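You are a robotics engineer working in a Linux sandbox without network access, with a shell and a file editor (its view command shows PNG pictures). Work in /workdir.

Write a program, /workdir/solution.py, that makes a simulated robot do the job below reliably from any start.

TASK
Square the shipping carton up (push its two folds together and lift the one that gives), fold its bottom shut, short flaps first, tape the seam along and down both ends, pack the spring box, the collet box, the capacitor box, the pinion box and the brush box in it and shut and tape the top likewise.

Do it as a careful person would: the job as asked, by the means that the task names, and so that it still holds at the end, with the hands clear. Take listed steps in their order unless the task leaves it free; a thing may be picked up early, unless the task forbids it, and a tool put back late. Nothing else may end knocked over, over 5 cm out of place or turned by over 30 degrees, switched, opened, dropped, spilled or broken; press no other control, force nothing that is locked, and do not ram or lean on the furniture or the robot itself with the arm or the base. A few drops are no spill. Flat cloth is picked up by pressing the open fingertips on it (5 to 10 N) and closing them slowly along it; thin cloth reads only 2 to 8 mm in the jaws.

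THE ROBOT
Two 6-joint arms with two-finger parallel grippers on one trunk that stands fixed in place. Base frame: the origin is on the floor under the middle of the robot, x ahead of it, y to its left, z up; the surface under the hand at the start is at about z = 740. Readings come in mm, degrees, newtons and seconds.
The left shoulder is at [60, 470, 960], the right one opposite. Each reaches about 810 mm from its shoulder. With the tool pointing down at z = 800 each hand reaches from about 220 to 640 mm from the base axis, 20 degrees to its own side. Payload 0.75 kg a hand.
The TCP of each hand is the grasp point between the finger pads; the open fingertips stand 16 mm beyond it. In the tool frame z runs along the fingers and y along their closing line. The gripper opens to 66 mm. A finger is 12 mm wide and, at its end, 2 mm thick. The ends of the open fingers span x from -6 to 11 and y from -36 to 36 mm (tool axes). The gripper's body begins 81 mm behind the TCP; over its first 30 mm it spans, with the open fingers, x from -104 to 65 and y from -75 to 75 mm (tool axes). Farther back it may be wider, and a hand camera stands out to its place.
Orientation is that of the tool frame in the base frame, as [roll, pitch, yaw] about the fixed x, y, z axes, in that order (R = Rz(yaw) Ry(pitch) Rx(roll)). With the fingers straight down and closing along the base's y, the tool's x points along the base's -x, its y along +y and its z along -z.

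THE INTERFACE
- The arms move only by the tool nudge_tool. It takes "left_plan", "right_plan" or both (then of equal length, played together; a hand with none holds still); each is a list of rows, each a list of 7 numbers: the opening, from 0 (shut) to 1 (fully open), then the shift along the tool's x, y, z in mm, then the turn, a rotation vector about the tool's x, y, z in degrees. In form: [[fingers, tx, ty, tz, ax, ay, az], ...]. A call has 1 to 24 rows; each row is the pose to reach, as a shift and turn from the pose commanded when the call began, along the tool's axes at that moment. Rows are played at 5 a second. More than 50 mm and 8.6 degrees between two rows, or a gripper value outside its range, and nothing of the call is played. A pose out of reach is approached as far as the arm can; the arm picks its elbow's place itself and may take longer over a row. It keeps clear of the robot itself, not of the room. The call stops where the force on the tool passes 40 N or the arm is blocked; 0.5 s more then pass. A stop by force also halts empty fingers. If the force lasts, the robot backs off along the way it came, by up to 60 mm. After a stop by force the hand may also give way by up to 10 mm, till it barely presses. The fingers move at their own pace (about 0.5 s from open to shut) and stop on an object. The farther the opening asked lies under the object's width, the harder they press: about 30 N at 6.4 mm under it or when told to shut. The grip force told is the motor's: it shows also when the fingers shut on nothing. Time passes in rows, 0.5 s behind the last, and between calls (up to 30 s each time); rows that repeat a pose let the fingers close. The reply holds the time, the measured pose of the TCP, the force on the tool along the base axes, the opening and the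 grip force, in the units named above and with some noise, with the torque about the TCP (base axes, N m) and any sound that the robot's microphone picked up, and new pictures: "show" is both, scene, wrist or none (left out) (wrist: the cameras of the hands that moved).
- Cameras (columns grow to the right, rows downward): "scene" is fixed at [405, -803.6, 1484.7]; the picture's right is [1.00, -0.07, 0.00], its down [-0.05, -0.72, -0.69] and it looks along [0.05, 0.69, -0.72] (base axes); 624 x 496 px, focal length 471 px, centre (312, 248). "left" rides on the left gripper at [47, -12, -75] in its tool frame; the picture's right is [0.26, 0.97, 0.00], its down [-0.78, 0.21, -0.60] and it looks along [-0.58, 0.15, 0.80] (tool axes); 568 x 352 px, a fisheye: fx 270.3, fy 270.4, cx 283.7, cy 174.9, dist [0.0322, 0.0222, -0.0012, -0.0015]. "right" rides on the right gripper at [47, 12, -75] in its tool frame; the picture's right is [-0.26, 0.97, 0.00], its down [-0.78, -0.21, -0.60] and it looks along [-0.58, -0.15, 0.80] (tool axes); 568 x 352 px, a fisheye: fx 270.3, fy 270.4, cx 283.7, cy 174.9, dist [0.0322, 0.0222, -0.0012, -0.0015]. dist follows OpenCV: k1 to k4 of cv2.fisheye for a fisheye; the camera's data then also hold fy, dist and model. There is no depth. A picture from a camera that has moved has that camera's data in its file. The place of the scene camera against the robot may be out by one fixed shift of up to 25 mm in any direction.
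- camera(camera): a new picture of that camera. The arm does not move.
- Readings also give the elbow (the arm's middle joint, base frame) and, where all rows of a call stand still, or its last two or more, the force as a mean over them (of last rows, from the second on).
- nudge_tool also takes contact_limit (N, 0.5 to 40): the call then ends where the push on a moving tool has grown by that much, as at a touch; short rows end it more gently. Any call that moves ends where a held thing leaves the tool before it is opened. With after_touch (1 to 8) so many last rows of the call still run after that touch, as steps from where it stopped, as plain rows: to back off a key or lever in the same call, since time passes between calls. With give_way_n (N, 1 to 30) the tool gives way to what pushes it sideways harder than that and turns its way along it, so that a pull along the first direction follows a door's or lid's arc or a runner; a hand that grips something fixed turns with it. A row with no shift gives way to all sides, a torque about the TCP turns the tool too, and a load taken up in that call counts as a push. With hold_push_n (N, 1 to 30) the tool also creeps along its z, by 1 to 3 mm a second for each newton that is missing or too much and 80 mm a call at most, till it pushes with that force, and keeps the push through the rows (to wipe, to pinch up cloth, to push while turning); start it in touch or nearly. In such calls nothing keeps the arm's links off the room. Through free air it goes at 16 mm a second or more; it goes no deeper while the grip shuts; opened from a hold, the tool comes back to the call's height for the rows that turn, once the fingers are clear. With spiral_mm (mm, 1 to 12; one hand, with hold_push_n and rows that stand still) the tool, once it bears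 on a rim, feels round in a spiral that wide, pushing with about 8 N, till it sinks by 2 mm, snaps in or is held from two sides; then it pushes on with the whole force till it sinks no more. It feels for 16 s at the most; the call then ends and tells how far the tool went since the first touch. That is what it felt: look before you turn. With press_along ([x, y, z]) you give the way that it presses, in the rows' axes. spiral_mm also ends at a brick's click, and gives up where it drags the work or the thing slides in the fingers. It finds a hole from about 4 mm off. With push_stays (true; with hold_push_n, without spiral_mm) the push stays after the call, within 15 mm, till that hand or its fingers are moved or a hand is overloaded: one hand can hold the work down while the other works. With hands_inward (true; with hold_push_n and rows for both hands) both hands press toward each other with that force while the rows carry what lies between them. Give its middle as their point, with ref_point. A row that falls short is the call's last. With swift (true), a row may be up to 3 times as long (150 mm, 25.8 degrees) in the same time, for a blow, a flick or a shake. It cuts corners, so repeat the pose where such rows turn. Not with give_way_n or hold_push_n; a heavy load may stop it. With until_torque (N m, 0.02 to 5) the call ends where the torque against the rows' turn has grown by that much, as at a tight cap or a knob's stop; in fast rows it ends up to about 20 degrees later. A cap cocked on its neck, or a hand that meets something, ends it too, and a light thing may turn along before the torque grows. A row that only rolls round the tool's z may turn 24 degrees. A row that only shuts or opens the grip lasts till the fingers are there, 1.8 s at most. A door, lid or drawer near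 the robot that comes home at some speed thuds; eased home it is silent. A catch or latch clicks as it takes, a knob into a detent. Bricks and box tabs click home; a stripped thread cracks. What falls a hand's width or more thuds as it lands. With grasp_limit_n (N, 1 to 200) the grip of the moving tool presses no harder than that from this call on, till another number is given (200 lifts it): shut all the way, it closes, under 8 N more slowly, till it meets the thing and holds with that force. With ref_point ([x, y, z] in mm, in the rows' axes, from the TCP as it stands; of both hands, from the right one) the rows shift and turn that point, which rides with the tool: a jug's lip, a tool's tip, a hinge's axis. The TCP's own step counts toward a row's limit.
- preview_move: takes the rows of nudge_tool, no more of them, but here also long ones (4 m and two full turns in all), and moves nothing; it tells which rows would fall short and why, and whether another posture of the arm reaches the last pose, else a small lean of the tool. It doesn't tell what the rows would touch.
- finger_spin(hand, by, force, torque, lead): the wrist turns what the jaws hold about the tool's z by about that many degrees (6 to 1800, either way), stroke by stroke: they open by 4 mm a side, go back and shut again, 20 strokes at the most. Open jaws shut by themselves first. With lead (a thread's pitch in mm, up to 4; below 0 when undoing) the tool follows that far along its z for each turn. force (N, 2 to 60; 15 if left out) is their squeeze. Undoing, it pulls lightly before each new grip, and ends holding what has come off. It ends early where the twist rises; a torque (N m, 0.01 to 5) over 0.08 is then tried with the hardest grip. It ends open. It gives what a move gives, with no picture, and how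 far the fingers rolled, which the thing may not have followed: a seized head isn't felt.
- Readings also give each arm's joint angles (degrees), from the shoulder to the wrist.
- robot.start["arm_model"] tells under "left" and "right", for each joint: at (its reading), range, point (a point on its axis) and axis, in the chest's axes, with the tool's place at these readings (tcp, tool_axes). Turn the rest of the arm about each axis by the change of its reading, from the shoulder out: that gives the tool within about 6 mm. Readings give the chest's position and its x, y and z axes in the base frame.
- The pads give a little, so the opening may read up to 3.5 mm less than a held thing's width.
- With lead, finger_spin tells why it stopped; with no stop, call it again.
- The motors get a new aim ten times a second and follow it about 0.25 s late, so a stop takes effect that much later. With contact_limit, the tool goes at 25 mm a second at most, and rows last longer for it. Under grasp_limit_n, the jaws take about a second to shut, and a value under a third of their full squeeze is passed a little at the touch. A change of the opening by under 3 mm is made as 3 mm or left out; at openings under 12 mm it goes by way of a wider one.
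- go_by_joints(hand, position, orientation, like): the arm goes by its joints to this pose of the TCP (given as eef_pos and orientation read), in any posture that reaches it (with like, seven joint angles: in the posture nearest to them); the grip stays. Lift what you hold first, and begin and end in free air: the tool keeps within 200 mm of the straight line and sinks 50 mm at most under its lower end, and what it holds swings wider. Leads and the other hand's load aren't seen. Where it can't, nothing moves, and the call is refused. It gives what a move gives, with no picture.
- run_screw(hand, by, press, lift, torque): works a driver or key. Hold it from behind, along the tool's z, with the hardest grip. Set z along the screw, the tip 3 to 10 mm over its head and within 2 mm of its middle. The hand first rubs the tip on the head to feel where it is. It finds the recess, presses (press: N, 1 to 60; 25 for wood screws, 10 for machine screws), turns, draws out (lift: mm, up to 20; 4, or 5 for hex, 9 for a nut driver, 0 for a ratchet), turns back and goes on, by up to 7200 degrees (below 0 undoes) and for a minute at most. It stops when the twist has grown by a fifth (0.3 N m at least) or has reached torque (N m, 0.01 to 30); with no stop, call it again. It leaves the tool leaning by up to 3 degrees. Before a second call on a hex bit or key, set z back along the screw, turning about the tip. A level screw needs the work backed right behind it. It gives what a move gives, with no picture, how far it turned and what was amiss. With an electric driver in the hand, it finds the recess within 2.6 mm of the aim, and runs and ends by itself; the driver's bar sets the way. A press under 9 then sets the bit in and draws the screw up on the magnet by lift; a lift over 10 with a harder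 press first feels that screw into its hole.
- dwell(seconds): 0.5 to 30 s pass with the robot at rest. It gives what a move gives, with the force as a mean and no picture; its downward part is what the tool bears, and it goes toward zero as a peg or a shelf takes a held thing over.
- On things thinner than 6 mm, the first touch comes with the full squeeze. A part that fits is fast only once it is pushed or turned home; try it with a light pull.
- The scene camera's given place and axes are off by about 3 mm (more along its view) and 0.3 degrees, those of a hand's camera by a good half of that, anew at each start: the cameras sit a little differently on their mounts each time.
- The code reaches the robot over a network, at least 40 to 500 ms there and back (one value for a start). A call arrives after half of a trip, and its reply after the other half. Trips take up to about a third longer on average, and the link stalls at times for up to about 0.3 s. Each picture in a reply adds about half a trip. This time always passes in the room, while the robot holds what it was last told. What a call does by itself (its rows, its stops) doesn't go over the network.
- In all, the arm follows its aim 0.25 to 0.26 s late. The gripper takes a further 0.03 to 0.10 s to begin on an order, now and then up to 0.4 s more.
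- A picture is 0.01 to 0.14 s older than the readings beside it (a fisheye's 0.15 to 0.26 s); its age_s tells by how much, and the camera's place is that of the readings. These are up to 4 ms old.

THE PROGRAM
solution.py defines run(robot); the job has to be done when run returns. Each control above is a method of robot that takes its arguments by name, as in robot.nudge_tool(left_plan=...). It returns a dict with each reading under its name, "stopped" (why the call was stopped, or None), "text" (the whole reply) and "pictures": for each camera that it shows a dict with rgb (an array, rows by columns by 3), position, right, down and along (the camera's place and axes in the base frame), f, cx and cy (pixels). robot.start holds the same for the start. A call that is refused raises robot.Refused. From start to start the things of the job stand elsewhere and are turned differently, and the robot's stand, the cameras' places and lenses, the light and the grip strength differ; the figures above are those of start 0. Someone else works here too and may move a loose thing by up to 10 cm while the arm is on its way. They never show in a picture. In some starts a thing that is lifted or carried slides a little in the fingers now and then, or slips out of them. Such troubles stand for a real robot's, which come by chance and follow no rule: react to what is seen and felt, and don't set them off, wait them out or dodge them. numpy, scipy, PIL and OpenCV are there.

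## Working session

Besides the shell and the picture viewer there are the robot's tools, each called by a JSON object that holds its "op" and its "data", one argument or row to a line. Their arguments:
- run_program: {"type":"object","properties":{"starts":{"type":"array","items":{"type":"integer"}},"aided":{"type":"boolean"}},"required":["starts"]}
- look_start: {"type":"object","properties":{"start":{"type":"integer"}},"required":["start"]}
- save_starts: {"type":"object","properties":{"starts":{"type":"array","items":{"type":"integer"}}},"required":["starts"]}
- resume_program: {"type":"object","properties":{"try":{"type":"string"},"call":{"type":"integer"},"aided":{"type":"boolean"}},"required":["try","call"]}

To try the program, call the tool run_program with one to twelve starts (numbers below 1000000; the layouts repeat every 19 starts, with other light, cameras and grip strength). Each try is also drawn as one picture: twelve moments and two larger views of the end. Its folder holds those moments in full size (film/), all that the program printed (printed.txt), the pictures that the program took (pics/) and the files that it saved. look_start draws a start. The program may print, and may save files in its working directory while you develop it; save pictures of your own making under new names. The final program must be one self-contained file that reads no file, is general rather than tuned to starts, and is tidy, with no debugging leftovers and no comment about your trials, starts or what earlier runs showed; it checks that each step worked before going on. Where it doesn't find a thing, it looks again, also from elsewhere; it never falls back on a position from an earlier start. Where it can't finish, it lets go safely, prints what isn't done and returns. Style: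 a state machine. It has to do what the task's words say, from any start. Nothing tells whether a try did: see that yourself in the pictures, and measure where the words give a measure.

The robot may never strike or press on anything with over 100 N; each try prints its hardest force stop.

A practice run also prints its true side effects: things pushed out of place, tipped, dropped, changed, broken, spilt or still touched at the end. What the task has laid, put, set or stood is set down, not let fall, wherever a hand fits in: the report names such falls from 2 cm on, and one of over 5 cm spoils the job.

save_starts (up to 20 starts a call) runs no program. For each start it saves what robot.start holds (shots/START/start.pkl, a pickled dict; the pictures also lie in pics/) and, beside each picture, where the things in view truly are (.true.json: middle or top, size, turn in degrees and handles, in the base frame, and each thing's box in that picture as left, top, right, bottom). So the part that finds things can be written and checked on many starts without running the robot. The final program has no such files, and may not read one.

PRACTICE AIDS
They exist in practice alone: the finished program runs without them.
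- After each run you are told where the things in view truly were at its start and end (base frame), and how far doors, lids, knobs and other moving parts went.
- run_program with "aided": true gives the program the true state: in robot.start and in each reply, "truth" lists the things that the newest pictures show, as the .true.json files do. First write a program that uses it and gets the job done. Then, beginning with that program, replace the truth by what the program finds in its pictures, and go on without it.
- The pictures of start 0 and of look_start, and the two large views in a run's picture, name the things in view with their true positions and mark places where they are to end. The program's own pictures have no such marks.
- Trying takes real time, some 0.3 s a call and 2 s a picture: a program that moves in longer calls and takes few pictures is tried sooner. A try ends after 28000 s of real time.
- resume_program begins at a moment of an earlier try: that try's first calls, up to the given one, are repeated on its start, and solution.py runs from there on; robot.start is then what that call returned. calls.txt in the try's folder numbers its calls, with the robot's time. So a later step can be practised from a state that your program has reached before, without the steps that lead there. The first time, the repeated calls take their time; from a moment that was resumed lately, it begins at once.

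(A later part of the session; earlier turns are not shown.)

{"op": "run_program", "data": {
  "starts": [3001,3002,3003,3004,3005,3006,3007,3008,3009,3010,3011,3012],
  "aided": false
}}

```text
start 3001: the program ran to its end; ended at 2239 s after 875 calls; force stops 0; side effects: none; picture: runs/140_start3001/film.png
truly, at the start (base frame, mm): shipping carton middle [463.0, -45.0, 742.0], turned -90.0 degrees; spring box middle [440.0, 269.0, 753.0], turned -82.0 degrees; shipping carton inside top [421.0, -45.0, 818.0], turned -90.0 degrees; collet box middle [370.0, 283.0, 755.0], turned -106.0 degrees; capacitor box middle [462.0, 148.0, 756.0], turned -169.0 degrees; pinion box middle [515.0, 281.0, 758.0], turned -7.0 degrees; brush box middle [593.0, 277.0, 752.0], turned 98.0 degrees; shipping carton left bottom flap middle [381.0, -9.0, 748.0], turned to 0.0 degrees (shut 90.0, open 0.0); shipping carton front bottom flap middle [377.0, -44.0, 742.0], turned to 0.0 degrees (shut 90.0, open 0.0); shipping carton back bottom flap middle [376.0, -194.0, 751.0], turned to 0.0 degrees (shut 90.0, open 0.0); shipping carton left wall middle [463.0, -10.0, 748.0], turned to 2.0 degrees (shut 90.0, open 0.0); shipping carton left top flap middle [546.0, -10.0, 748.0], turned to 0.0 degrees (shut 90.0, open 0.0); shipping carton back wall middle [463.0, -195.0, 751.0], turned to 178.0 degrees (shut 90.0, open 0.0); shipping carton front top flap middle [550.0, -45.0, 742.0], turned to 0.0 degrees (shut 90.0, open 0.0); leaflet middle [783.0, 44.0, 873.0], turned -73.0 degrees; shipping carton back top flap middle [549.0, -195.0, 751.0], turned to 0.0 degrees (shut 90.0, open 0.0)
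truly, at the end (base frame, mm): shipping carton middle [484.0, -108.0, 790.0], turned -40.0 degrees; shipping carton inside top [435.0, -166.0, 748.0], turned -40.0 degrees
truly, parts that move: shipping carton left bottom flap turns from 90 (shut) to 0 (open) degrees: 0 at the start, -2.8 to 142.3 on the way, 89.7 at the end; shipping carton front bottom flap turns from 90 (shut) to 0 (open) degrees: 0 at the start, -1.8 to 90.3 on the way, 90 at the end; shipping carton back bottom flap turns from 90 (shut) to 0 (open) degrees: 0 at the start, -10.8 to 90.3 on the way, 90 at the end; shipping carton left wall turns from 90 (shut) to 0 (open) degrees: 2 at the start, 2 to 135 on the way, 88 at the end; shipping carton left top flap turns from 90 (shut) to 0 (open) degrees: 0 at the start, -1.4 to 142.5 on the way, 90 at the end; shipping carton back wall turns from 90 (shut) to 0 (open) degrees: 178 at the start, 45 to 178 on the way, 92 at the end; shipping carton front top flap turns from 90 (shut) to 0 (open) degrees: 0 at the start, -88.7 to 90.3 on the way, 90.3 at the end; shipping carton back top flap turns from 90 (shut) to 0 (open) degrees: 0 at the start, -100 to 90.3 on the way, 90.1 at the end
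pack: the fingers have missed the spring box
pack: stopped in row 5 (right hand): the held thing left the tool; the commanded pose is now the measured one
The carton is packed, shut and taped.

start 3002: the program ran to its end; ended at 2297 s after 875 calls; force stops 0; side effects: none; picture: runs/140_start3002/film.png
truly, at the start (base frame, mm): shipping carton middle [422.0, -254.0, 742.0], turned -56.0 degrees; spring box middle [583.0, 19.0, 753.0], turned 175.0 degrees; shipping carton inside top [387.0, -277.0, 818.0], turned -56.0 degrees; collet box middle [509.0, 152.0, 755.0], turned 123.0 degrees; capacitor box middle [377.0, 64.0, 756.0], turned 170.0 degrees; pinion box middle [358.0, 172.0, 758.0], turned -117.0 degrees; brush box middle [491.0, -15.0, 752.0], turned 129.0 degrees; shipping carton left bottom flap middle [334.0, -271.0, 748.0], turned to 0.0 degrees (shut 90.0, open 0.0); shipping carton front bottom flap middle [350.0, -302.0, 742.0], turned to 0.0 degrees (shut 90.0, open 0.0); shipping carton left wall middle [402.0, -225.0, 748.0], turned to 2.0 degrees (shut 90.0, open 0.0); shipping carton back bottom flap middle [433.0, -427.0, 751.0], turned to 0.0 degrees (shut 90.0, open 0.0); shipping carton left top flap middle [471.0, -179.0, 748.0], turned to 0.0 degrees (shut 90.0, open 0.0); shipping carton front top flap middle [494.0, -206.0, 742.0], turned to 0.0 degrees (shut 90.0, open 0.0); shipping carton back wall middle [505.0, -379.0, 751.0], turned to 178.0 degrees (shut 90.0, open 0.0); shipping carton back top flap middle [577.0, -331.0, 751.0], turned to 0.0 degrees (shut 90.0, open 0.0)
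truly, at the end (base frame, mm): shipping carton middle [497.0, -100.0, 790.0], turned -44.0 degrees; shipping carton inside top [444.0, -155.0, 748.0], turned -44.0 degrees
truly, parts that move: shipping carton left bottom flap turns from 90 (shut) to 0 (open) degrees: 0 at the start, -0.7 to 142.5 on the way, 89.7 at the end; shipping carton front bottom flap turns from 90 (shut) to 0 (open) degrees: 0 at the start, -1.5 to 90.3 on the way, 90 at the end; shipping carton left wall turns from 90 (shut) to 0 (open) degrees: 2 at the start, 2 to 135 on the way, 88.4 at the end; shipping carton back bottom flap turns from 90 (shut) to 0 (open) degrees: 0 at the start, -11.7 to 90.3 on the way, 90 at the end; shipping carton left top flap turns from 90 (shut) to 0 (open) degrees: 0 at the start, -1 to 142.5 on the way, 90 at the end; shipping carton front top flap turns from 90 (shut) to 0 (open) degrees: 0 at the start, -105.4 to 90.3 on the way, 90.3 at the end; shipping carton back wall turns from 90 (shut) to 0 (open) degrees: 178 at the start, 45 to 178 on the way, 91.6 at the end; shipping carton back top flap turns from 90 (shut) to 0 (open) degrees: 0 at the start, -97.3 to 90.3 on the way, 90 at the end
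The carton is packed, shut and taped.

start 3003: the program ran to its end; ended at 2092 s after 885 calls; force stops 0; side effects: none; picture: runs/140_start3003/film.png
truly, at the start (base frame, mm): shipping carton middle [499.0, -151.0, 742.0], turned -73.0 degrees; spring box middle [354.0, 261.0, 753.0], turned -102.0 degrees; shipping carton inside top [458.0, -163.0, 818.0], turned -73.0 degrees; collet box middle [385.0, 162.0, 755.0], turned -50.0 degrees; capacitor box middle [387.0, 47.0, 756.0], turned 134.0 degrees; pinion box middle [475.0, 183.0, 758.0], turned 106.0 degrees; brush box middle [551.0, 96.0, 752.0], turned -33.0 degrees; shipping carton left bottom flap middle [410.0, -141.0, 748.0], turned to 0.0 degrees (shut 90.0, open 0.0); shipping carton front bottom flap middle [416.0, -176.0, 742.0], turned to 0.0 degrees (shut 90.0, open 0.0); shipping carton left wall middle [489.0, -117.0, 748.0], turned to 2.0 degrees (shut 90.0, open 0.0); shipping carton back bottom flap middle [458.0, -319.0, 751.0], turned to 0.0 degrees (shut 90.0, open 0.0); shipping carton left top flap middle [568.0, -94.0, 748.0], turned to 0.0 degrees (shut 90.0, open 0.0); shipping carton back wall middle [541.0, -295.0, 751.0], turned to 178.0 degrees (shut 90.0, open 0.0); shipping carton front top flap middle [581.0, -127.0, 742.0], turned to 0.0 degrees (shut 90.0, open 0.0); shipping carton back top flap middle [624.0, -270.0, 751.0], turned to 0.0 degrees (shut 90.0, open 0.0)
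truly, at the end (base frame, mm): shipping carton middle [492.0, -102.0, 790.0], turned -41.0 degrees; shipping carton inside top [442.0, -160.0, 748.0], turned -41.0 degrees
truly, parts that move: shipping carton left bottom flap turns from 90 (shut) to 0 (open) degrees: 0 at the start, -0.5 to 143.1 on the way, 89.7 at the end; shipping carton front bottom flap turns from 90 (shut) to 0 (open) degrees: 0 at the start, -1.5 to 90.3 on the way, 90 at the end; shipping carton left wall turns from 90 (shut) to 0 (open) degrees: 2 at the start, 2 to 135 on the way, 88.1 at the end; shipping carton back bottom flap turns from 90 (shut) to 0 (open) degrees: 0 at the start, -4.5 to 90.4 on the way, 90 at the end; shipping carton left top flap turns from 90 (shut) to 0 (open) degrees: 0 at the start, -0.4 to 142.5 on the way, 90 at the end; shipping carton back wall turns from 90 (shut) to 0 (open) degrees: 178 at the start, 45 to 178 on the way, 91.9 at the end; shipping carton front top flap turns from 90 (shut) to 0 (open) degrees: 0 at the start, -90 to 90.3 on the way, 90.3 at the end; shipping carton back top flap turns from 90 (shut) to 0 (open) degrees: 0 at the start, -98.9 to 90.3 on the way, 90.1 at the end
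pack: stopped in row 7 (left hand): the held thing left the tool; the commanded pose is now the measured one
The carton is packed, shut and taped.

start 3004: the program ran to its end; ended at 2167 s after 860 calls; force stops 0; side effects: none; picture: runs/140_start3004/film.png
truly, at the start (base frame, mm): shipping carton middle [418.0, -123.0, 742.0], turned -68.0 degrees; spring box middle [561.0, 24.0, 753.0], turned -179.0 degrees; shipping carton inside top [379.0, -138.0, 818.0], turned -68.0 degrees; collet box middle [368.0, 153.0, 755.0], turned -89.0 degrees; capacitor box middle [404.0, 54.0, 756.0], turned 13.0 degrees; pinion box middle [285.0, 187.0, 758.0], turned 83.0 degrees; brush box middle [524.0, 211.0, 752.0], turned -101.0 degrees; shipping carton left bottom flap middle [328.0, -121.0, 748.0], turned to 0.0 degrees (shut 90.0, open 0.0); shipping carton front bottom flap middle [338.0, -155.0, 742.0], turned to 0.0 degrees (shut 90.0, open 0.0); shipping carton left wall middle [405.0, -90.0, 748.0], turned to 2.0 degrees (shut 90.0, open 0.0); shipping carton left top flap middle [481.0, -59.0, 748.0], turned to 0.0 degrees (shut 90.0, open 0.0); shipping carton back bottom flap middle [394.0, -294.0, 751.0], turned to 0.0 degrees (shut 90.0, open 0.0); shipping carton back wall middle [474.0, -262.0, 751.0], turned to 178.0 degrees (shut 90.0, open 0.0); shipping carton front top flap middle [498.0, -90.0, 742.0], turned to 0.0 degrees (shut 90.0, open 0.0); shipping carton right bottom flap middle [411.0, -325.0, 744.0], turned to -0.0 degrees (shut 90.0, open 0.0); shipping carton right wall middle [487.0, -295.0, 744.0], turned to 2.0 degrees (shut 90.0, open 0.0)
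truly, at the end (base frame, mm): shipping carton middle [483.0, -109.0, 790.0], turned -40.0 degrees; shipping carton inside top [434.0, -168.0, 748.0], turned -40.0 degrees
truly, parts that move: shipping carton left bottom flap turns from 90 (shut) to 0 (open) degrees: 0 at the start, -1.5 to 145.8 on the way, 89.7 at the end; shipping carton front bottom flap turns from 90 (shut) to 0 (open) degrees: 0 at the start, -0.8 to 90.3 on the way, 90 at the end; shipping carton left wall turns from 90 (shut) to 0 (open) degrees: 2 at the start, 2 to 135 on the way, 88 at the end; shipping carton left top flap turns from 90 (shut) to 0 (open) degrees: 0 at the start, 0 to 142.5 on the way, 90 at the end; shipping carton back bottom flap turns from 90 (shut) to 0 (open) degrees: 0 at the start, -11.8 to 90.6 on the way, 90 at the end; shipping carton back wall turns from 90 (shut) to 0 (open) degrees: 178 at the start, 45 to 178 on the way, 92 at the end; shipping carton front top flap turns from 90 (shut) to 0 (open) degrees: 0 at the start, -99.8 to 90.3 on the way, 90.3 at the end; shipping carton right bottom flap turns from 90 (shut) to 0 (open) degrees: -0 at the start, -3.5 to 146.5 on the way, 89.7 at the end
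The carton is packed, shut and taped.

start 3005: the program ran to its end; ended at 2080 s after 899 calls; force stops 1, the hardest at 42 N; side effects: none; picture: runs/140_start3005/film.png
truly, at the start (base frame, mm): shipping carton middle [446.0, -96.0, 742.0], turned -85.0 degrees; spring box middle [297.0, 55.0, 753.0], turned -163.0 degrees; shipping carton inside top [404.0, -99.0, 818.0], turned -85.0 degrees; collet box middle [335.0, 126.0, 755.0], turned -10.0 degrees; capacitor box middle [292.0, -123.0, 756.0], turned 103.0 degrees; pinion box middle [427.0, 125.0, 758.0], turned 165.0 degrees; brush box middle [501.0, 120.0, 752.0], turned 69.0 degrees; shipping carton front bottom flap middle [360.0, -103.0, 742.0], turned to 0.0 degrees (shut 90.0, open 0.0); shipping carton left bottom flap middle [361.0, -68.0, 748.0], turned to 0.0 degrees (shut 90.0, open 0.0); shipping carton back bottom flap middle [373.0, -253.0, 751.0], turned to 0.0 degrees (shut 90.0, open 0.0); shipping carton left wall middle [443.0, -61.0, 748.0], turned to 2.0 degrees (shut 90.0, open 0.0); shipping carton right bottom flap middle [380.0, -287.0, 744.0], turned to -0.0 degrees (shut 90.0, open 0.0); shipping carton back wall middle [459.0, -245.0, 751.0], turned to 178.0 degrees (shut 90.0, open 0.0); shipping carton right wall middle [462.0, -280.0, 744.0], turned to 2.0 degrees (shut 90.0, open 0.0); shipping carton left top flap middle [525.0, -54.0, 748.0], turned to 0.0 degrees (shut 90.0, open 0.0); shipping carton front top flap middle [532.0, -88.0, 742.0], turned to 0.0 degrees (shut 90.0, open 0.0)
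truly, at the end (base frame, mm): shipping carton middle [489.0, -109.0, 790.0], turned -43.0 degrees; shipping carton inside top [437.0, -166.0, 748.0], turned -43.0 degrees
truly, parts that move: shipping carton front bottom flap turns from 90 (shut) to 0 (open) degrees: 0 at the start, -2.4 to 90.3 on the way, 90 at the end; shipping carton left bottom flap turns from 90 (shut) to 0 (open) degrees: 0 at the start, -4 to 137.1 on the way, 89.7 at the end; shipping carton back bottom flap turns from 90 (shut) to 0 (open) degrees: 0 at the start, -10.8 to 91 on the way, 90 at the end; shipping carton left wall turns from 90 (shut) to 0 (open) degrees: 2 at the start, 2 to 135 on the way, 87.9 at the end; shipping carton right bottom flap turns from 90 (shut) to 0 (open) degrees: -0 at the start, -3 to 143.4 on the way, 89.7 at the end; shipping carton back wall turns from 90 (shut) to 0 (open) degrees: 178 at the start, 45 to 178 on the way, 92.1 at the end; shipping carton right wall turns from 90 (shut) to 0 (open) degrees: 2 at the start, 2 to 135 on the way, 87.9 at the end; shipping carton left top flap turns from 90 (shut) to 0 (open) degrees: 0 at the start, -6.3 to 142.5 on the way, 90 at the end
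fold_long: stopped in row 4 (right hand): the force on the tool passed its limit at 42 N (the readings are from after the stop); the commanded pose is now the measured one
The carton is packed, shut and taped.

start 3006: the program ran to its end; ended at 2176 s after 890 calls; force stops 0; side effects: none; picture: runs/140_start3006/film.png
truly, at the start (base frame, mm): spring box middle [531.0, 99.0, 753.0], turned -130.0 degrees; shipping carton inside top [429.0, -190.0, 818.0], turned -95.0 degrees; collet box middle [452.0, 55.0, 755.0], turned 92.0 degrees; capacitor box middle [357.0, 45.0, 756.0], turned 25.0 degrees; pinion box middle [302.0, -49.0, 758.0], turned 63.0 degrees; brush box middle [323.0, 176.0, 752.0], turned -115.0 degrees; shipping carton back wall middle [459.0, -343.0, 751.0], turned to 178.0 degrees (shut 90.0, open 0.0); shipping carton right wall middle [456.0, -378.0, 744.0], turned to 2.0 degrees (shut 90.0, open 0.0); shipping carton back top flap middle [545.0, -350.0, 751.0], turned to 0.0 degrees (shut 90.0, open 0.0); shipping carton back bottom flap middle [373.0, -336.0, 751.0], turned to 0.0 degrees (shut 90.0, open 0.0); shipping carton right top flap middle [538.0, -384.0, 744.0], turned to -0.0 degrees (shut 90.0, open 0.0); shipping carton right bottom flap middle [374.0, -371.0, 744.0], turned to -0.0 degrees (shut 90.0, open 0.0); shipping carton front top flap middle [557.0, -200.0, 742.0], turned to 0.0 degrees (shut 90.0, open 0.0); shipping carton left wall middle [474.0, -158.0, 748.0], turned to 2.0 degrees (shut 90.0, open 0.0); shipping carton front bottom flap middle [385.0, -186.0, 742.0], turned to 0.0 degrees (shut 90.0, open 0.0); shipping carton left top flap middle [556.0, -165.0, 748.0],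 turned to 0.0 degrees (shut 90.0, open 0.0)
truly, at the end (base frame, mm): shipping carton middle [497.0, -88.0, 790.0], turned -44.0 degrees; shipping carton inside top [444.0, -143.0, 748.0], turned -44.0 degrees; red tape gun middle [466.0, -598.0, 769.0], turned 21.0 degrees
truly, parts that move: shipping carton back wall turns from 90 (shut) to 0 (open) degrees: 178 at the start, 45 to 178 on the way, 91.1 at the end; shipping carton right wall turns from 90 (shut) to 0 (open) degrees: 2 at the start, 2 to 135 on the way, 88.9 at the end; shipping carton back top flap turns from 90 (shut) to 0 (open) degrees: 0 at the start, -98.1 to 90.4 on the way, 90.1 at the end; shipping carton back bottom flap turns from 90 (shut) to 0 (open) degrees: 0 at the start, -7.4 to 90.3 on the way, 90 at the end; shipping carton right top flap turns from 90 (shut) to 0 (open) degrees: -0 at the start, -0 to 145 on the way, 90.3 at the end; shipping carton right bottom flap turns from 90 (shut) to 0 (open) degrees: -0 at the start, -2.9 to 141.2 on the way, 89.7 at the end; shipping carton front top flap turns from 90 (shut) to 0 (open) degrees: 0 at the start, -87.9 to 90.4 on the way, 90.3 at the end; shipping carton left wall turns from 90 (shut) to 0 (open) degrees: 2 at the start, 2 to 135 on the way, 88.9 at the end
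seek: a box is not in sight
clear: stopped in row 17 (left hand): the held thing left the tool; the commanded pose is now the measured one
seek: a box is not in sight
The carton is packed, shut and taped.

start 3007: the program ran to its end; ended at 2162 s after 895 calls; force stops 0; side effects: sp gun on the floor; picture: runs/140_start3007/film.png
truly, at the start (base frame, mm): shipping carton middle [411.0, -121.0, 742.0], turned -48.0 degrees; spring box middle [374.0, 194.0, 753.0], turned 61.0 degrees; shipping carton inside top [380.0, -150.0, 818.0], turned -48.0 degrees; collet box middle [292.0, 251.0, 755.0], turned -73.0 degrees; capacitor box middle [305.0, 105.0, 756.0], turned 89.0 degrees; pinion box middle [607.0, 109.0, 758.0], turned -51.0 degrees; brush box middle [522.0, 89.0, 752.0], turned -60.0 degrees; shipping carton back bottom flap middle [448.0, -290.0, 751.0], turned to 0.0 degrees (shut 90.0, open 0.0); shipping carton back wall middle [512.0, -232.0, 751.0], turned to 178.0 degrees (shut 90.0, open 0.0); shipping carton front bottom flap middle [347.0, -179.0, 742.0], turned to 0.0 degrees (shut 90.0, open 0.0); shipping carton left bottom flap middle [326.0, -151.0, 748.0], turned to 0.0 degrees (shut 90.0, open 0.0); shipping carton left top flap middle [448.0, -40.0, 748.0], turned to 0.0 degrees (shut 90.0, open 0.0); shipping carton left wall middle [387.0, -95.0, 748.0], turned to 2.0 degrees (shut 90.0, open 0.0); shipping carton back top flap middle [576.0, -174.0, 751.0], turned to 0.0 degrees (shut 90.0, open 0.0); shipping carton front top flap middle [474.0, -63.0, 742.0], turned to 0.0 degrees (shut 90.0, open 0.0); red tape gun middle [508.0, -457.0, 769.0], turned 22.0 degrees
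truly, at the end (base frame, mm): shipping carton middle [483.0, -104.0, 790.0], turned -43.0 degrees; shipping carton inside top [431.0, -161.0, 748.0], turned -43.0 degrees; capacitor box middle [480.0, -152.0, 762.0], turned 52.0 degrees; pinion box middle [404.0, -198.0, 761.0], turned 46.0 degrees; brush box middle [466.0, -237.0, 759.0], turned 137.0 degrees
truly, parts that move: shipping carton back bottom flap turns from 90 (shut) to 0 (open) degrees: 0 at the start, -6.4 to 90.4 on the way, 90 at the end; shipping carton back wall turns from 90 (shut) to 0 (open) degrees: 178 at the start, 45 to 178 on the way, 92 at the end; shipping carton front bottom flap turns from 90 (shut) to 0 (open) degrees: 0 at the start, -1.5 to 90.3 on the way, 90 at the end; shipping carton left bottom flap turns from 90 (shut) to 0 (open) degrees: 0 at the start, -1.7 to 145.1 on the way, 89.7 at the end; shipping carton left top flap turns from 90 (shut) to 0 (open) degrees: 0 at the start, 0 to 142.6 on the way, 88.6 at the end; shipping carton left wall turns from 90 (shut) to 0 (open) degrees: 2 at the start, 2 to 135 on the way, 88 at the end; shipping carton back top flap turns from 90 (shut) to 0 (open) degrees: 0 at the start, -99.8 to 90.3 on the way, 49.5 at the end; shipping carton front top flap turns from 90 (shut) to 0 (open) degrees: 0 at the start, -88.3 to 90.3 on the way, 53.2 at the end
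pack: stopped in row 5 (right hand): the held thing left the tool; the commanded pose is now the measured one
take_gun: stopped in row 19 (right hand): the held thing left the tool; the commanded pose is now the measured one
seek: the tape gun is not in sight
seek: the tape gun is not in sight
seek: the tape gun is not in sight
seek: the tape gun is not in sight
seek: the tape gun is not in sight
seek: the tape gun is not in sight
seek: the tape gun is not in sight
seek: the tape gun is not in sight
Giving up at 'seek': the top is not shut and taped.

start 3008: the program ran to its end; ended at 2003 s after 871 calls; force stops 0; side effects: none; picture: runs/140_start3008/film.png
truly, at the start (base frame, mm): shipping carton middle [468.0, -57.0, 742.0], turned -81.0 degrees; spring box middle [525.0, 141.0, 753.0], turned -42.0 degrees; shipping carton inside top [426.0, -64.0, 818.0], turned -81.0 degrees; collet box middle [333.0, 118.0, 755.0], turned 95.0 degrees; capacitor box middle [486.0, 237.0, 756.0], turned -6.0 degrees; pinion box middle [308.0, 254.0, 758.0], turned 154.0 degrees; brush box middle [421.0, 142.0, 752.0], turned 155.0 degrees; shipping carton left bottom flap middle [381.0, -35.0, 748.0], turned to 0.0 degrees (shut 90.0, open 0.0); shipping carton front bottom flap middle [382.0, -71.0, 742.0], turned to 0.0 degrees (shut 90.0, open 0.0); shipping carton left wall middle [462.0, -22.0, 748.0], turned to 2.0 degrees (shut 90.0, open 0.0); shipping carton back bottom flap middle [406.0, -219.0, 751.0], turned to 0.0 degrees (shut 90.0, open 0.0); shipping carton left top flap middle [544.0, -10.0, 748.0], turned to 0.0 degrees (shut 90.0, open 0.0); shipping carton right bottom flap middle [415.0, -253.0, 744.0], turned to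 -0.0 degrees (shut 90.0, open 0.0); shipping carton front top flap middle [553.0, -44.0, 742.0], turned to 0.0 degrees (shut 90.0, open 0.0); shipping carton back wall middle [491.0, -205.0, 751.0], turned to 178.0 degrees (shut 90.0, open 0.0); shipping carton right wall middle [497.0, -240.0, 744.0], turned to 2.0 degrees (shut 90.0, open 0.0)
truly, at the end (base frame, mm): shipping carton middle [479.0, -89.0, 790.0], turned -34.0 degrees; shipping carton inside top [436.0, -153.0, 748.0], turned -34.0 degrees
truly, parts that move: shipping carton left bottom flap turns from 90 (shut) to 0 (open) degrees: 0 at the start, -0.5 to 143.1 on the way, 89.7 at the end; shipping carton front bottom flap turns from 90 (shut) to 0 (open) degrees: 0 at the start, -1.5 to 90.3 on the way, 90 at the end; shipping carton left wall turns from 90 (shut) to 0 (open) degrees: 2 at the start, 2 to 135 on the way, 89 at the end; shipping carton back bottom flap turns from 90 (shut) to 0 (open) degrees: 0 at the start, -6.7 to 90.3 on the way, 90 at the end; shipping carton left top flap turns from 90 (shut) to 0 (open) degrees: 0 at the start, -1.4 to 142.4 on the way, 90 at the end; shipping carton right bottom flap turns from 90 (shut) to 0 (open) degrees: -0 at the start, -4 to 145.6 on the way, 89.7 at the end; shipping carton front top flap turns from 90 (shut) to 0 (open) degrees: 0 at the start, -101.7 to 90.3 on the way, 90.3 at the end; shipping carton back wall turns from 90 (shut) to 0 (open) degrees: 178 at the start, 45 to 178 on the way, 90.9 at the end
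pack: stopped in row 11 (left hand): the held thing left the tool; the commanded pose is now the measured one
The carton is packed, shut and taped.

start 3009: the program ran to its end; ended at 2314 s after 876 calls; force stops 0; side effects: none; picture: runs/140_start3009/film.png
truly, at the start (base frame, mm): spring box middle [345.0, 177.0, 753.0], turned -82.0 degrees; shipping carton inside top [431.0, -183.0, 818.0], turned -113.0 degrees; collet box middle [399.0, 8.0, 755.0], turned -98.0 degrees; capacitor box middle [473.0, 25.0, 756.0], turned -100.0 degrees; pinion box middle [307.0, 87.0, 758.0], turned -149.0 degrees; brush box middle [564.0, -21.0, 752.0], turned -151.0 degrees; shipping carton back wall middle [412.0, -338.0, 751.0], turned to 178.0 degrees (shut 90.0, open 0.0); shipping carton back top flap middle [492.0, -371.0, 751.0], turned to 0.0 degrees (shut 90.0, open 0.0); shipping carton left bottom flap middle [407.0, -135.0, 748.0], turned to 0.0 degrees (shut 90.0, open 0.0); shipping carton back bottom flap middle [332.0, -304.0, 751.0], turned to 0.0 degrees (shut 90.0, open 0.0); shipping carton right bottom flap middle [322.0, -338.0, 744.0], turned to -0.0 degrees (shut 90.0, open 0.0); shipping carton front bottom flap middle [390.0, -166.0, 742.0], turned to 0.0 degrees (shut 90.0, open 0.0); shipping carton front top flap middle [549.0, -232.0, 742.0], turned to 0.0 degrees (shut 90.0, open 0.0); shipping carton left wall middle [483.0, -167.0, 748.0], turned to 2.0 degrees (shut 90.0, open 0.0); shipping carton left top flap middle [559.0, -198.0, 748.0], turned to 0.0 degrees (shut 90.0, open 0.0); red tape gun middle [566.0, -617.0, 769.0], turned 8.0 degrees
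truly, at the end (base frame, mm): shipping carton middle [486.0, -98.0, 790.0], turned -43.0 degrees; shipping carton inside top [434.0, -153.0, 748.0], turned -43.0 degrees
truly, parts that move: shipping carton back wall turns from 90 (shut) to 0 (open) degrees: 178 at the start, 45 to 178 on the way, 92.5 at the end; shipping carton back top flap turns from 90 (shut) to 0 (open) degrees: 0 at the start, -95 to 90.3 on the way, 90 at the end; shipping carton left bottom flap turns from 90 (shut) to 0 (open) degrees: 0 at the start, -2.9 to 142.7 on the way, 89.7 at the end; shipping carton back bottom flap turns from 90 (shut) to 0 (open) degrees: 0 at the start, -6.2 to 90.4 on the way, 90 at the end; shipping carton right bottom flap turns from 90 (shut) to 0 (open) degrees: -0 at the start, -3.1 to 145.3 on the way, 89.7 at the end; shipping carton front bottom flap turns from 90 (shut) to 0 (open) degrees: 0 at the start, -1.7 to 90.3 on the way, 90 at the end; shipping carton front top flap turns from 90 (shut) to 0 (open) degrees: 0 at the start, -114.2 to 90.4 on the way, 90.3 at the end; shipping carton left wall turns from 90 (shut) to 0 (open) degrees: 2 at the start, 2 to 135 on the way, 87.5 at the end
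crease_short: the fingers have missed the flap
pack: stopped in row 6 (right hand): the held thing left the tool; the commanded pose is now the measured one
The carton is packed, shut and taped.

start 3010: the program ran to its end; ended at 2142 s after 866 calls; force stops 0; side effects: none; picture: runs/140_start3010/film.png
truly, at the start (base frame, mm): spring box middle [289.0, 111.0, 753.0], turned -153.0 degrees; shipping carton inside top [461.0, -147.0, 818.0], turned -84.0 degrees; collet box middle [384.0, 300.0, 755.0], turned -1.0 degrees; capacitor box middle [406.0, 57.0, 756.0], turned -128.0 degrees; pinion box middle [396.0, 176.0, 758.0], turned 40.0 degrees; brush box middle [547.0, 176.0, 752.0], turned -16.0 degrees; shipping carton left bottom flap middle [418.0, -116.0, 748.0], turned to 0.0 degrees (shut 90.0, open 0.0); shipping carton front bottom flap middle [417.0, -151.0, 742.0], turned to 0.0 degrees (shut 90.0, open 0.0); shipping carton back bottom flap middle [432.0, -300.0, 751.0], turned to 0.0 degrees (shut 90.0, open 0.0); shipping carton left wall middle [500.0, -108.0, 748.0], turned to 2.0 degrees (shut 90.0, open 0.0); shipping carton right bottom flap middle [439.0, -335.0, 744.0], turned to -0.0 degrees (shut 90.0, open 0.0); shipping carton back wall middle [518.0, -292.0, 751.0], turned to 178.0 degrees (shut 90.0, open 0.0); shipping carton right wall middle [521.0, -327.0, 744.0], turned to 2.0 degrees (shut 90.0, open 0.0); shipping carton left top flap middle [582.0, -99.0, 748.0], turned to 0.0 degrees (shut 90.0, open 0.0); shipping carton front top flap middle [589.0, -134.0, 742.0], turned to 0.0 degrees (shut 90.0, open 0.0); shipping carton back top flap middle [604.0, -283.0, 751.0], turned to 0.0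 degrees (shut 90.0, open 0.0)
truly, at the end (base frame, mm): shipping carton middle [486.0, -97.0, 790.0], turned -39.0 degrees; shipping carton inside top [437.0, -156.0, 748.0], turned -39.0 degrees
truly, parts that move: shipping carton left bottom flap turns from 90 (shut) to 0 (open) degrees: 0 at the start, -1.8 to 141.8 on the way, 89.7 at the end; shipping carton front bottom flap turns from 90 (shut) to 0 (open) degrees: 0 at the start, -0.8 to 90.3 on the way, 90 at the end; shipping carton back bottom flap turns from 90 (shut) to 0 (open) degrees: 0 at the start, -9.6 to 90.6 on the way, 90 at the end; shipping carton left wall turns from 90 (shut) to 0 (open) degrees: 2 at the start, 2 to 135 on the way, 88 at the end; shipping carton right bottom flap turns from 90 (shut) to 0 (open) degrees: -0 at the start, -3.7 to 141.3 on the way, 89.7 at the end; shipping carton back wall turns from 90 (shut) to 0 (open) degrees: 178 at the start, 45 to 178 on the way, 92 at the end; shipping carton right wall turns from 90 (shut) to 0 (open) degrees: 2 at the start, 2 to 135 on the way, 88 at the end; shipping carton left top flap turns from 90 (shut) to 0 (open) degrees: 0 at the start, 0 to 142.5 on the way, 90 at the end
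pack: stopped in row 5 (right hand): the held thing left the tool; the commanded pose is now the measured one
The carton is packed, shut and taped.

start 3011: the program ran to its end; ended at 2160 s after 826 calls; force stops 0; side effects: none; picture: runs/140_start3011/film.png
truly, at the start (base frame, mm): spring box middle [281.0, 104.0, 753.0], turned -96.0 degrees; shipping carton inside top [410.0, -80.0, 818.0], turned -93.0 degrees; collet box middle [344.0, 268.0, 755.0], turned 63.0 degrees; capacitor box middle [580.0, 114.0, 756.0], turned 108.0 degrees; pinion box middle [502.0, 182.0, 758.0], turned -7.0 degrees; brush box middle [401.0, 152.0, 752.0], turned 77.0 degrees; shipping carton left bottom flap middle [372.0, -43.0, 748.0], turned to 0.0 degrees (shut 90.0, open 0.0); shipping carton front bottom flap middle [366.0, -78.0, 742.0], turned to 0.0 degrees (shut 90.0, open 0.0); shipping carton back bottom flap middle [357.0, -227.0, 751.0], turned to 0.0 degrees (shut 90.0, open 0.0); shipping carton left wall middle [454.0, -48.0, 748.0], turned to 2.0 degrees (shut 90.0, open 0.0); shipping carton back wall middle [443.0, -232.0, 751.0], turned to 178.0 degrees (shut 90.0, open 0.0); shipping carton right bottom flap middle [359.0, -262.0, 744.0], turned to -0.0 degrees (shut 90.0, open 0.0); shipping carton right wall middle [441.0, -268.0, 744.0], turned to 2.0 degrees (shut 90.0, open 0.0); shipping carton left top flap middle [537.0, -53.0, 748.0], turned to 0.0 degrees (shut 90.0, open 0.0); shipping carton front top flap middle [538.0, -88.0, 742.0], turned to 0.0 degrees (shut 90.0, open 0.0); shipping carton back top flap middle [529.0, -238.0, 751.0], turned to 0.0 degrees (shut 90.0, open 0.0)
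truly, at the end (base frame, mm): shipping carton middle [473.0, -109.0, 790.0], turned -39.0 degrees; shipping carton inside top [425.0, -169.0, 748.0], turned -39.0 degrees
truly, parts that move: shipping carton left bottom flap turns from 90 (shut) to 0 (open) degrees: 0 at the start, 0 to 142.6 on the way, 89.7 at the end; shipping carton front bottom flap turns from 90 (shut) to 0 (open) degrees: 0 at the start, -1.6 to 90.3 on the way, 90 at the end; shipping carton back bottom flap turns from 90 (shut) to 0 (open) degrees: 0 at the start, -6 to 90.3 on the way, 90 at the end; shipping carton left wall turns from 90 (shut) to 0 (open) degrees: 2 at the start, 2 to 130.5 on the way, 88.1 at the end; shipping carton back wall turns from 90 (shut) to 0 (open) degrees: 178 at the start, 49.5 to 178 on the way, 91.9 at the end; shipping carton right bottom flap turns from 90 (shut) to 0 (open) degrees: -0 at the start, -0.2 to 146.1 on the way, 89.8 at the end; shipping carton right wall turns from 90 (shut) to 0 (open) degrees: 2 at the start, 2 to 130.5 on the way, 88.1 at the end; shipping carton left top flap turns from 90 (shut) to 0 (open) degrees: 0 at the start, -2.4 to 142.6 on the way, 90 at the end
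seek: a box is not in sight
The carton is packed, shut and taped.

start 3012: the program ran to its end; ended at 2061 s after 819 calls; force stops 0; side effects: none; picture: runs/140_start3012/film.png
truly, at the start (base frame, mm): shipping carton middle [471.0, -106.0, 742.0], turned -86.0 degrees; spring box middle [365.0, 93.0, 753.0], turned -57.0 degrees; shipping carton inside top [429.0, -108.0, 818.0], turned -86.0 degrees; collet box middle [280.0, 202.0, 755.0], turned -97.0 degrees; capacitor box middle [365.0, 192.0, 756.0], turned -81.0 degrees; pinion box middle [465.0, 216.0, 758.0], turned 149.0 degrees; brush box middle [578.0, 66.0, 752.0], turned 164.0 degrees; shipping carton left bottom flap middle [387.0, -76.0, 748.0], turned to 0.0 degrees (shut 90.0, open 0.0); shipping carton front bottom flap middle [385.0, -111.0, 742.0], turned to 0.0 degrees (shut 90.0, open 0.0); shipping carton back bottom flap middle [395.0, -261.0, 751.0], turned to 0.0 degrees (shut 90.0, open 0.0); shipping carton left wall middle [469.0, -71.0, 748.0], turned to 2.0 degrees (shut 90.0, open 0.0); shipping carton right bottom flap middle [401.0, -296.0, 744.0], turned to -0.0 degrees (shut 90.0, open 0.0); shipping carton back wall middle [481.0, -255.0, 751.0], turned to 178.0 degrees (shut 90.0, open 0.0); shipping carton right wall middle [484.0, -290.0, 744.0], turned to 2.0 degrees (shut 90.0, open 0.0); shipping carton left top flap middle [551.0, -65.0, 748.0], turned to 0.0 degrees (shut 90.0, open 0.0); shipping carton front top flap middle [558.0, -100.0, 742.0], turned to 0.0 degrees (shut 90.0, open 0.0)
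truly, at the end (base frame, mm): shipping carton middle [476.0, -113.0, 790.0], turned -39.0 degrees; shipping carton inside top [428.0, -173.0, 748.0], turned -39.0 degrees
truly, parts that move: shipping carton left bottom flap turns from 90 (shut) to 0 (open) degrees: 0 at the start, -1.5 to 142.4 on the way, 89.7 at the end; shipping carton front bottom flap turns from 90 (shut) to 0 (open) degrees: 0 at the start, -1.5 to 90.3 on the way, 90 at the end; shipping carton back bottom flap turns from 90 (shut) to 0 (open) degrees: 0 at the start, -9 to 90.4 on the way, 90 at the end; shipping carton left wall turns from 90 (shut) to 0 (open) degrees: 2 at the start, 2 to 135 on the way, 88.1 at the end; shipping carton right bottom flap turns from 90 (shut) to 0 (open) degrees: -0 at the start, -3.1 to 144.9 on the way, 89.8 at the end; shipping carton back wall turns from 90 (shut) to 0 (open) degrees: 178 at the start, 45 to 178 on the way, 91.9 at the end; shipping carton right wall turns from 90 (shut) to 0 (open) degrees: 2 at the start, 2 to 135 on the way, 88.1 at the end; shipping carton left top flap turns from 90 (shut) to 0 (open) degrees: 0 at the start, -0.9 to 142.5 on the way, 90 at the end
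The carton is packed, shut and taped.
```

View /workdir/runs/140_start3007/film.png

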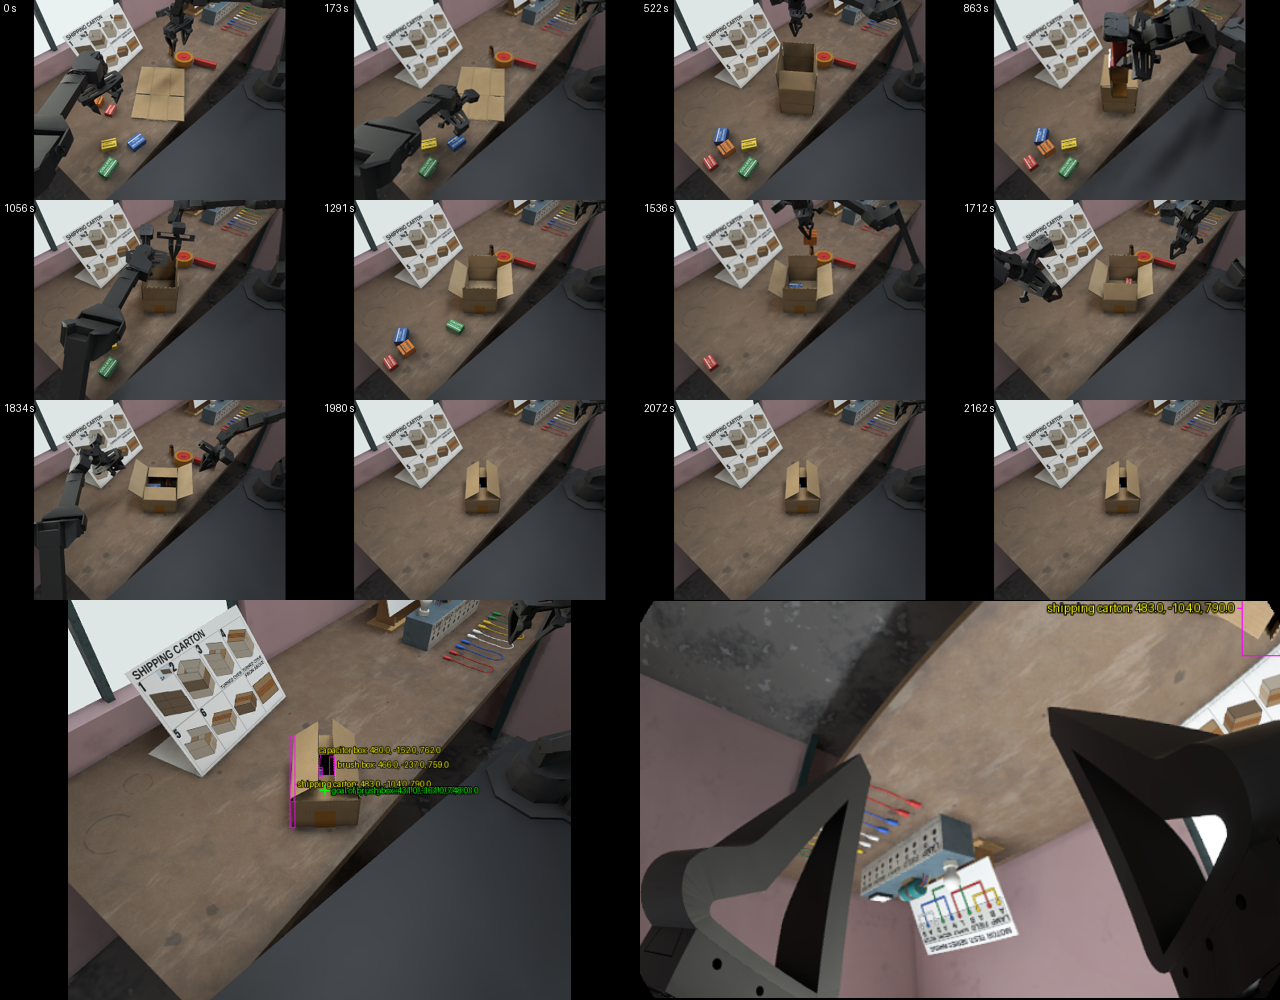

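```bash
cd /workdir; sed -n '/    def take_gun(/,/^    def roller/p;/    def put_gun(/,/^    def check_tape/p' src/40_job.py; cat dev/verify.py; tail -62 runs/140_start3007/calls.txt | head -22 | tr '\n' ';'; grep -n "BENCH\b.*=\|TABLE_TOP.*=" src/20_arms.py
```

```text
    def take_gun(self):
        """Takes the tape gun by its handle; it tips in the jaws till the handle rests against the hand."""
        rig, arm, known = self.rig, self.right, self.gun
        hand = known.pose @ Gun.grip(72)
        rig.begin(arm, {0: [hand.back(100), hand, hand + 190 * Z]}, 1.0)
        misplaced = self.gun_misplaced()
        self.spot_gun(known)
        if self.gun is None or astray(self.gun, known, 30, 12):
            self.gun_home = self.gun_home if misplaced else None
            raise Setback("the tape gun is not where it was")
        self.gun_home = self.gun_home or self.gun
        hand, self.gun = self.gun.pose @ Gun.grip(72), None
        rig.move({arm: hand.back(50)})
        rig.settle([arm])
        rig.move({arm: hand}, step=12)
        rig.settle([arm])
        rig.jaws({arm: 0.0}, 8, grasp_limit_n=max(22 - 3 * self.tries["take_gun"], 12))
        self.note("gripped")
        if not 16 < arm.opening < 28:
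            raise Setback("the fingers have missed the tape gun's handle")
        self.hold_gun(Gun.grip(34) + 5 * X)
        rig.move({arm: hand + 190 * Z}, step=10)
        rig.jaws({arm: 0.0}, grasp_limit_n=200)

    def roller(self, place, lean, push=NO_PUSH):
    def put_gun(self):
        """Lays the tape gun down where it was found."""
        rig, arm = self.rig, self.right
        down = self.gun_home.pose @ Gun.grip(72)
        self.park(self.left)
        rig.begin(arm, {0: [down + 190 * Z, down]})
        rig.move({arm: down + 3 * Z}, step=8)
        self.note("down")
        self.hold_gun(None)
        self.gun = self.gun_home
        rig.move({arm: down}, step=5)
        rig.jaws({arm: 0.8})
        rig.move({arm: down.back(110)}, step=15)
        self.spot_gun(self.gun_home)

    def check_tape(self):
"""verify.py RUN: from the pictures of unaided tries: bottom tape (2), packed carton (2), top tape (2)"""
import sys,glob,json,cv2,numpy as np
def num(f): return int(f.split('/')[-1].split('_')[0])
rows=[]
for d in sorted(glob.glob(f'/workdir/runs/{sys.argv[1]}*')):
    fs=sorted(glob.glob(d+'/pics/*.png'),key=num); J=[json.load(open(f[:-4]+'.json')) for f in fs]
    checks=[i for i,(f,j) in enumerate(zip(fs,J)) if f.endswith('right.png') and fs[i-1].endswith('left.png') and j['along'][1]>0.75 and j['position'][0]>440 and j['position'][1]<-380 and j['position'][2]<1130 and -0.65<j['along'][2]<-0.1]
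    stows=[i for i,(f,j) in enumerate(zip(fs,J)) if f.endswith('right.png') and fs[i-1].endswith('right.png') and fs[i-2].endswith('scene.png') and fs[i+1].endswith('scene.png') and np.hypot(j['position'][0]-440,j['position'][1]+160)<190 and j['position'][2]>960]
    def im(i,box=(100,0,468,300)):
        a=cv2.imread(fs[i])[box[1]:box[3],box[0]:box[2]]; return cv2.resize(a,(300,245),interpolation=cv2.INTER_AREA)
    s=stows[-1]; b=[c for c in checks if c<stows[0]][-1]; t=checks[-1]
    row=np.hstack([im(b-1),im(b),im(s,(70,0,500,352)),im(s+2),im(t-1),im(t)])
    cv2.putText(row,d.split('start')[-1]+f' checks {len(checks)} stows {len(stows)}',(4,16),0,0.55,(0,255,255),2); rows.append(row)
for k in range(0,len(rows),6): cv2.imwrite(f'/tmp/v{k//6}.png',np.vstack(rows[k:k+6]))
834 2004.5 s nudge_tool;835 2005.5 s nudge_tool;836 2006.6 s nudge_tool;837 2006.7 s camera;838 2012.1 s nudge_tool;839 2017.3 s nudge_tool;840 2020.6 s nudge_tool;841 2023.9 s nudge_tool;842 2024.0 s camera;843 2024.2 s camera;844 2028.0 s nudge_tool;845 2031.2 s nudge_tool;846 2036.5 s nudge_tool;847 2041.8 s nudge_tool;848 2042.8 s nudge_tool;849 2043.9 s nudge_tool;850 2044.0 s camera;851 2048.3 s nudge_tool;852 2052.4 s nudge_tool;853 2056.4 s nudge_tool;854 2056.6 s camera;855 2056.8 s camera;18:    BENCH = Block(upright([-200, 0, 400], 0), np.array([390.0, 700, 435]))
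19:    TABLE_TOP = Block(upright([600, 0, TABLE - 50], 0), np.array([400.0, 900, 50]))
```

```bash
cd /workdir; grep -H -E "^(take_gun|tape|put_gun): stopped" runs/*/printed.txt | sed -E 's/runs\/([0-9]+)_start([0-9]+)\/printed.txt:([a-z_]+): stopped in row ([0-9]+).*/\1:\2 \3 r\4/' | tr '\n' ';' ; echo; grep -h -E "^(pack|clear): stopped.*held thing" runs/1*/printed.txt | sed -E 's/.*row ([0-9]+).*/\1/' | sort -n | uniq -c | tr '\n' ';'; echo; awk '$2>1900 && $2<1985' runs/140_start3007/calls.txt | tr '\n' ';'; sed -i "s|^    fs=sorted|    if 'Giving up' in open(d+'/printed.txt').read(): continue\n    fs=sorted|" dev/verify.py; python dev/verify.py 140_
```

```text
090:12 put_gun r8;096:6 put_gun r8;099:3 take_gun r15;099:7 take_gun r8;101:1 take_gun r9;111:73 take_gun r5;113:115 put_gun r7;121:2008 put_gun r13;121:2012 put_gun r4;123:2040 take_gun r6;130:2048 put_gun r11;136:2160 take_gun r7;138:2203 take_gun r6;138:2204 take_gun r5;140:3007 take_gun r19;
      2 4;     12 5;      8 6;      6 7;      5 8;      2 9;      1 10;      2 11;      1 17;      1 24;
794 1901.6 s nudge_tool;795 1906.7 s nudge_tool;796 1909.3 s nudge_tool;797 1913.0 s nudge_tool;798 1916.6 s nudge_tool;799 1917.5 s go_by_joints;800 1922.7 s nudge_tool;801 1923.6 s go_by_joints;802 1924.7 s nudge_tool;803 1925.7 s nudge_tool;804 1925.8 s camera;805 1930.2 s nudge_tool;806 1934.2 s nudge_tool;807 1938.5 s nudge_tool;808 1938.6 s camera;809 1938.8 s camera;810 1943.4 s nudge_tool;811 1947.7 s nudge_tool;812 1951.8 s nudge_tool;813 1952.8 s nudge_tool;814 1953.8 s nudge_tool;815 1954.0 s camera;816 1958.5 s nudge_tool;817 1961.8 s nudge_tool;818 1965.0 s nudge_tool;819 1965.2 s camera;820 1965.4 s camera;821 1969.7 s nudge_tool;822 1972.9 s nudge_tool;823 1977.3 s nudge_tool;824 1978.4 s nudge_tool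;825 1979.4 s nudge_tool;826 1979.5 s camera;827 1982.9 s nudge_tool;
```

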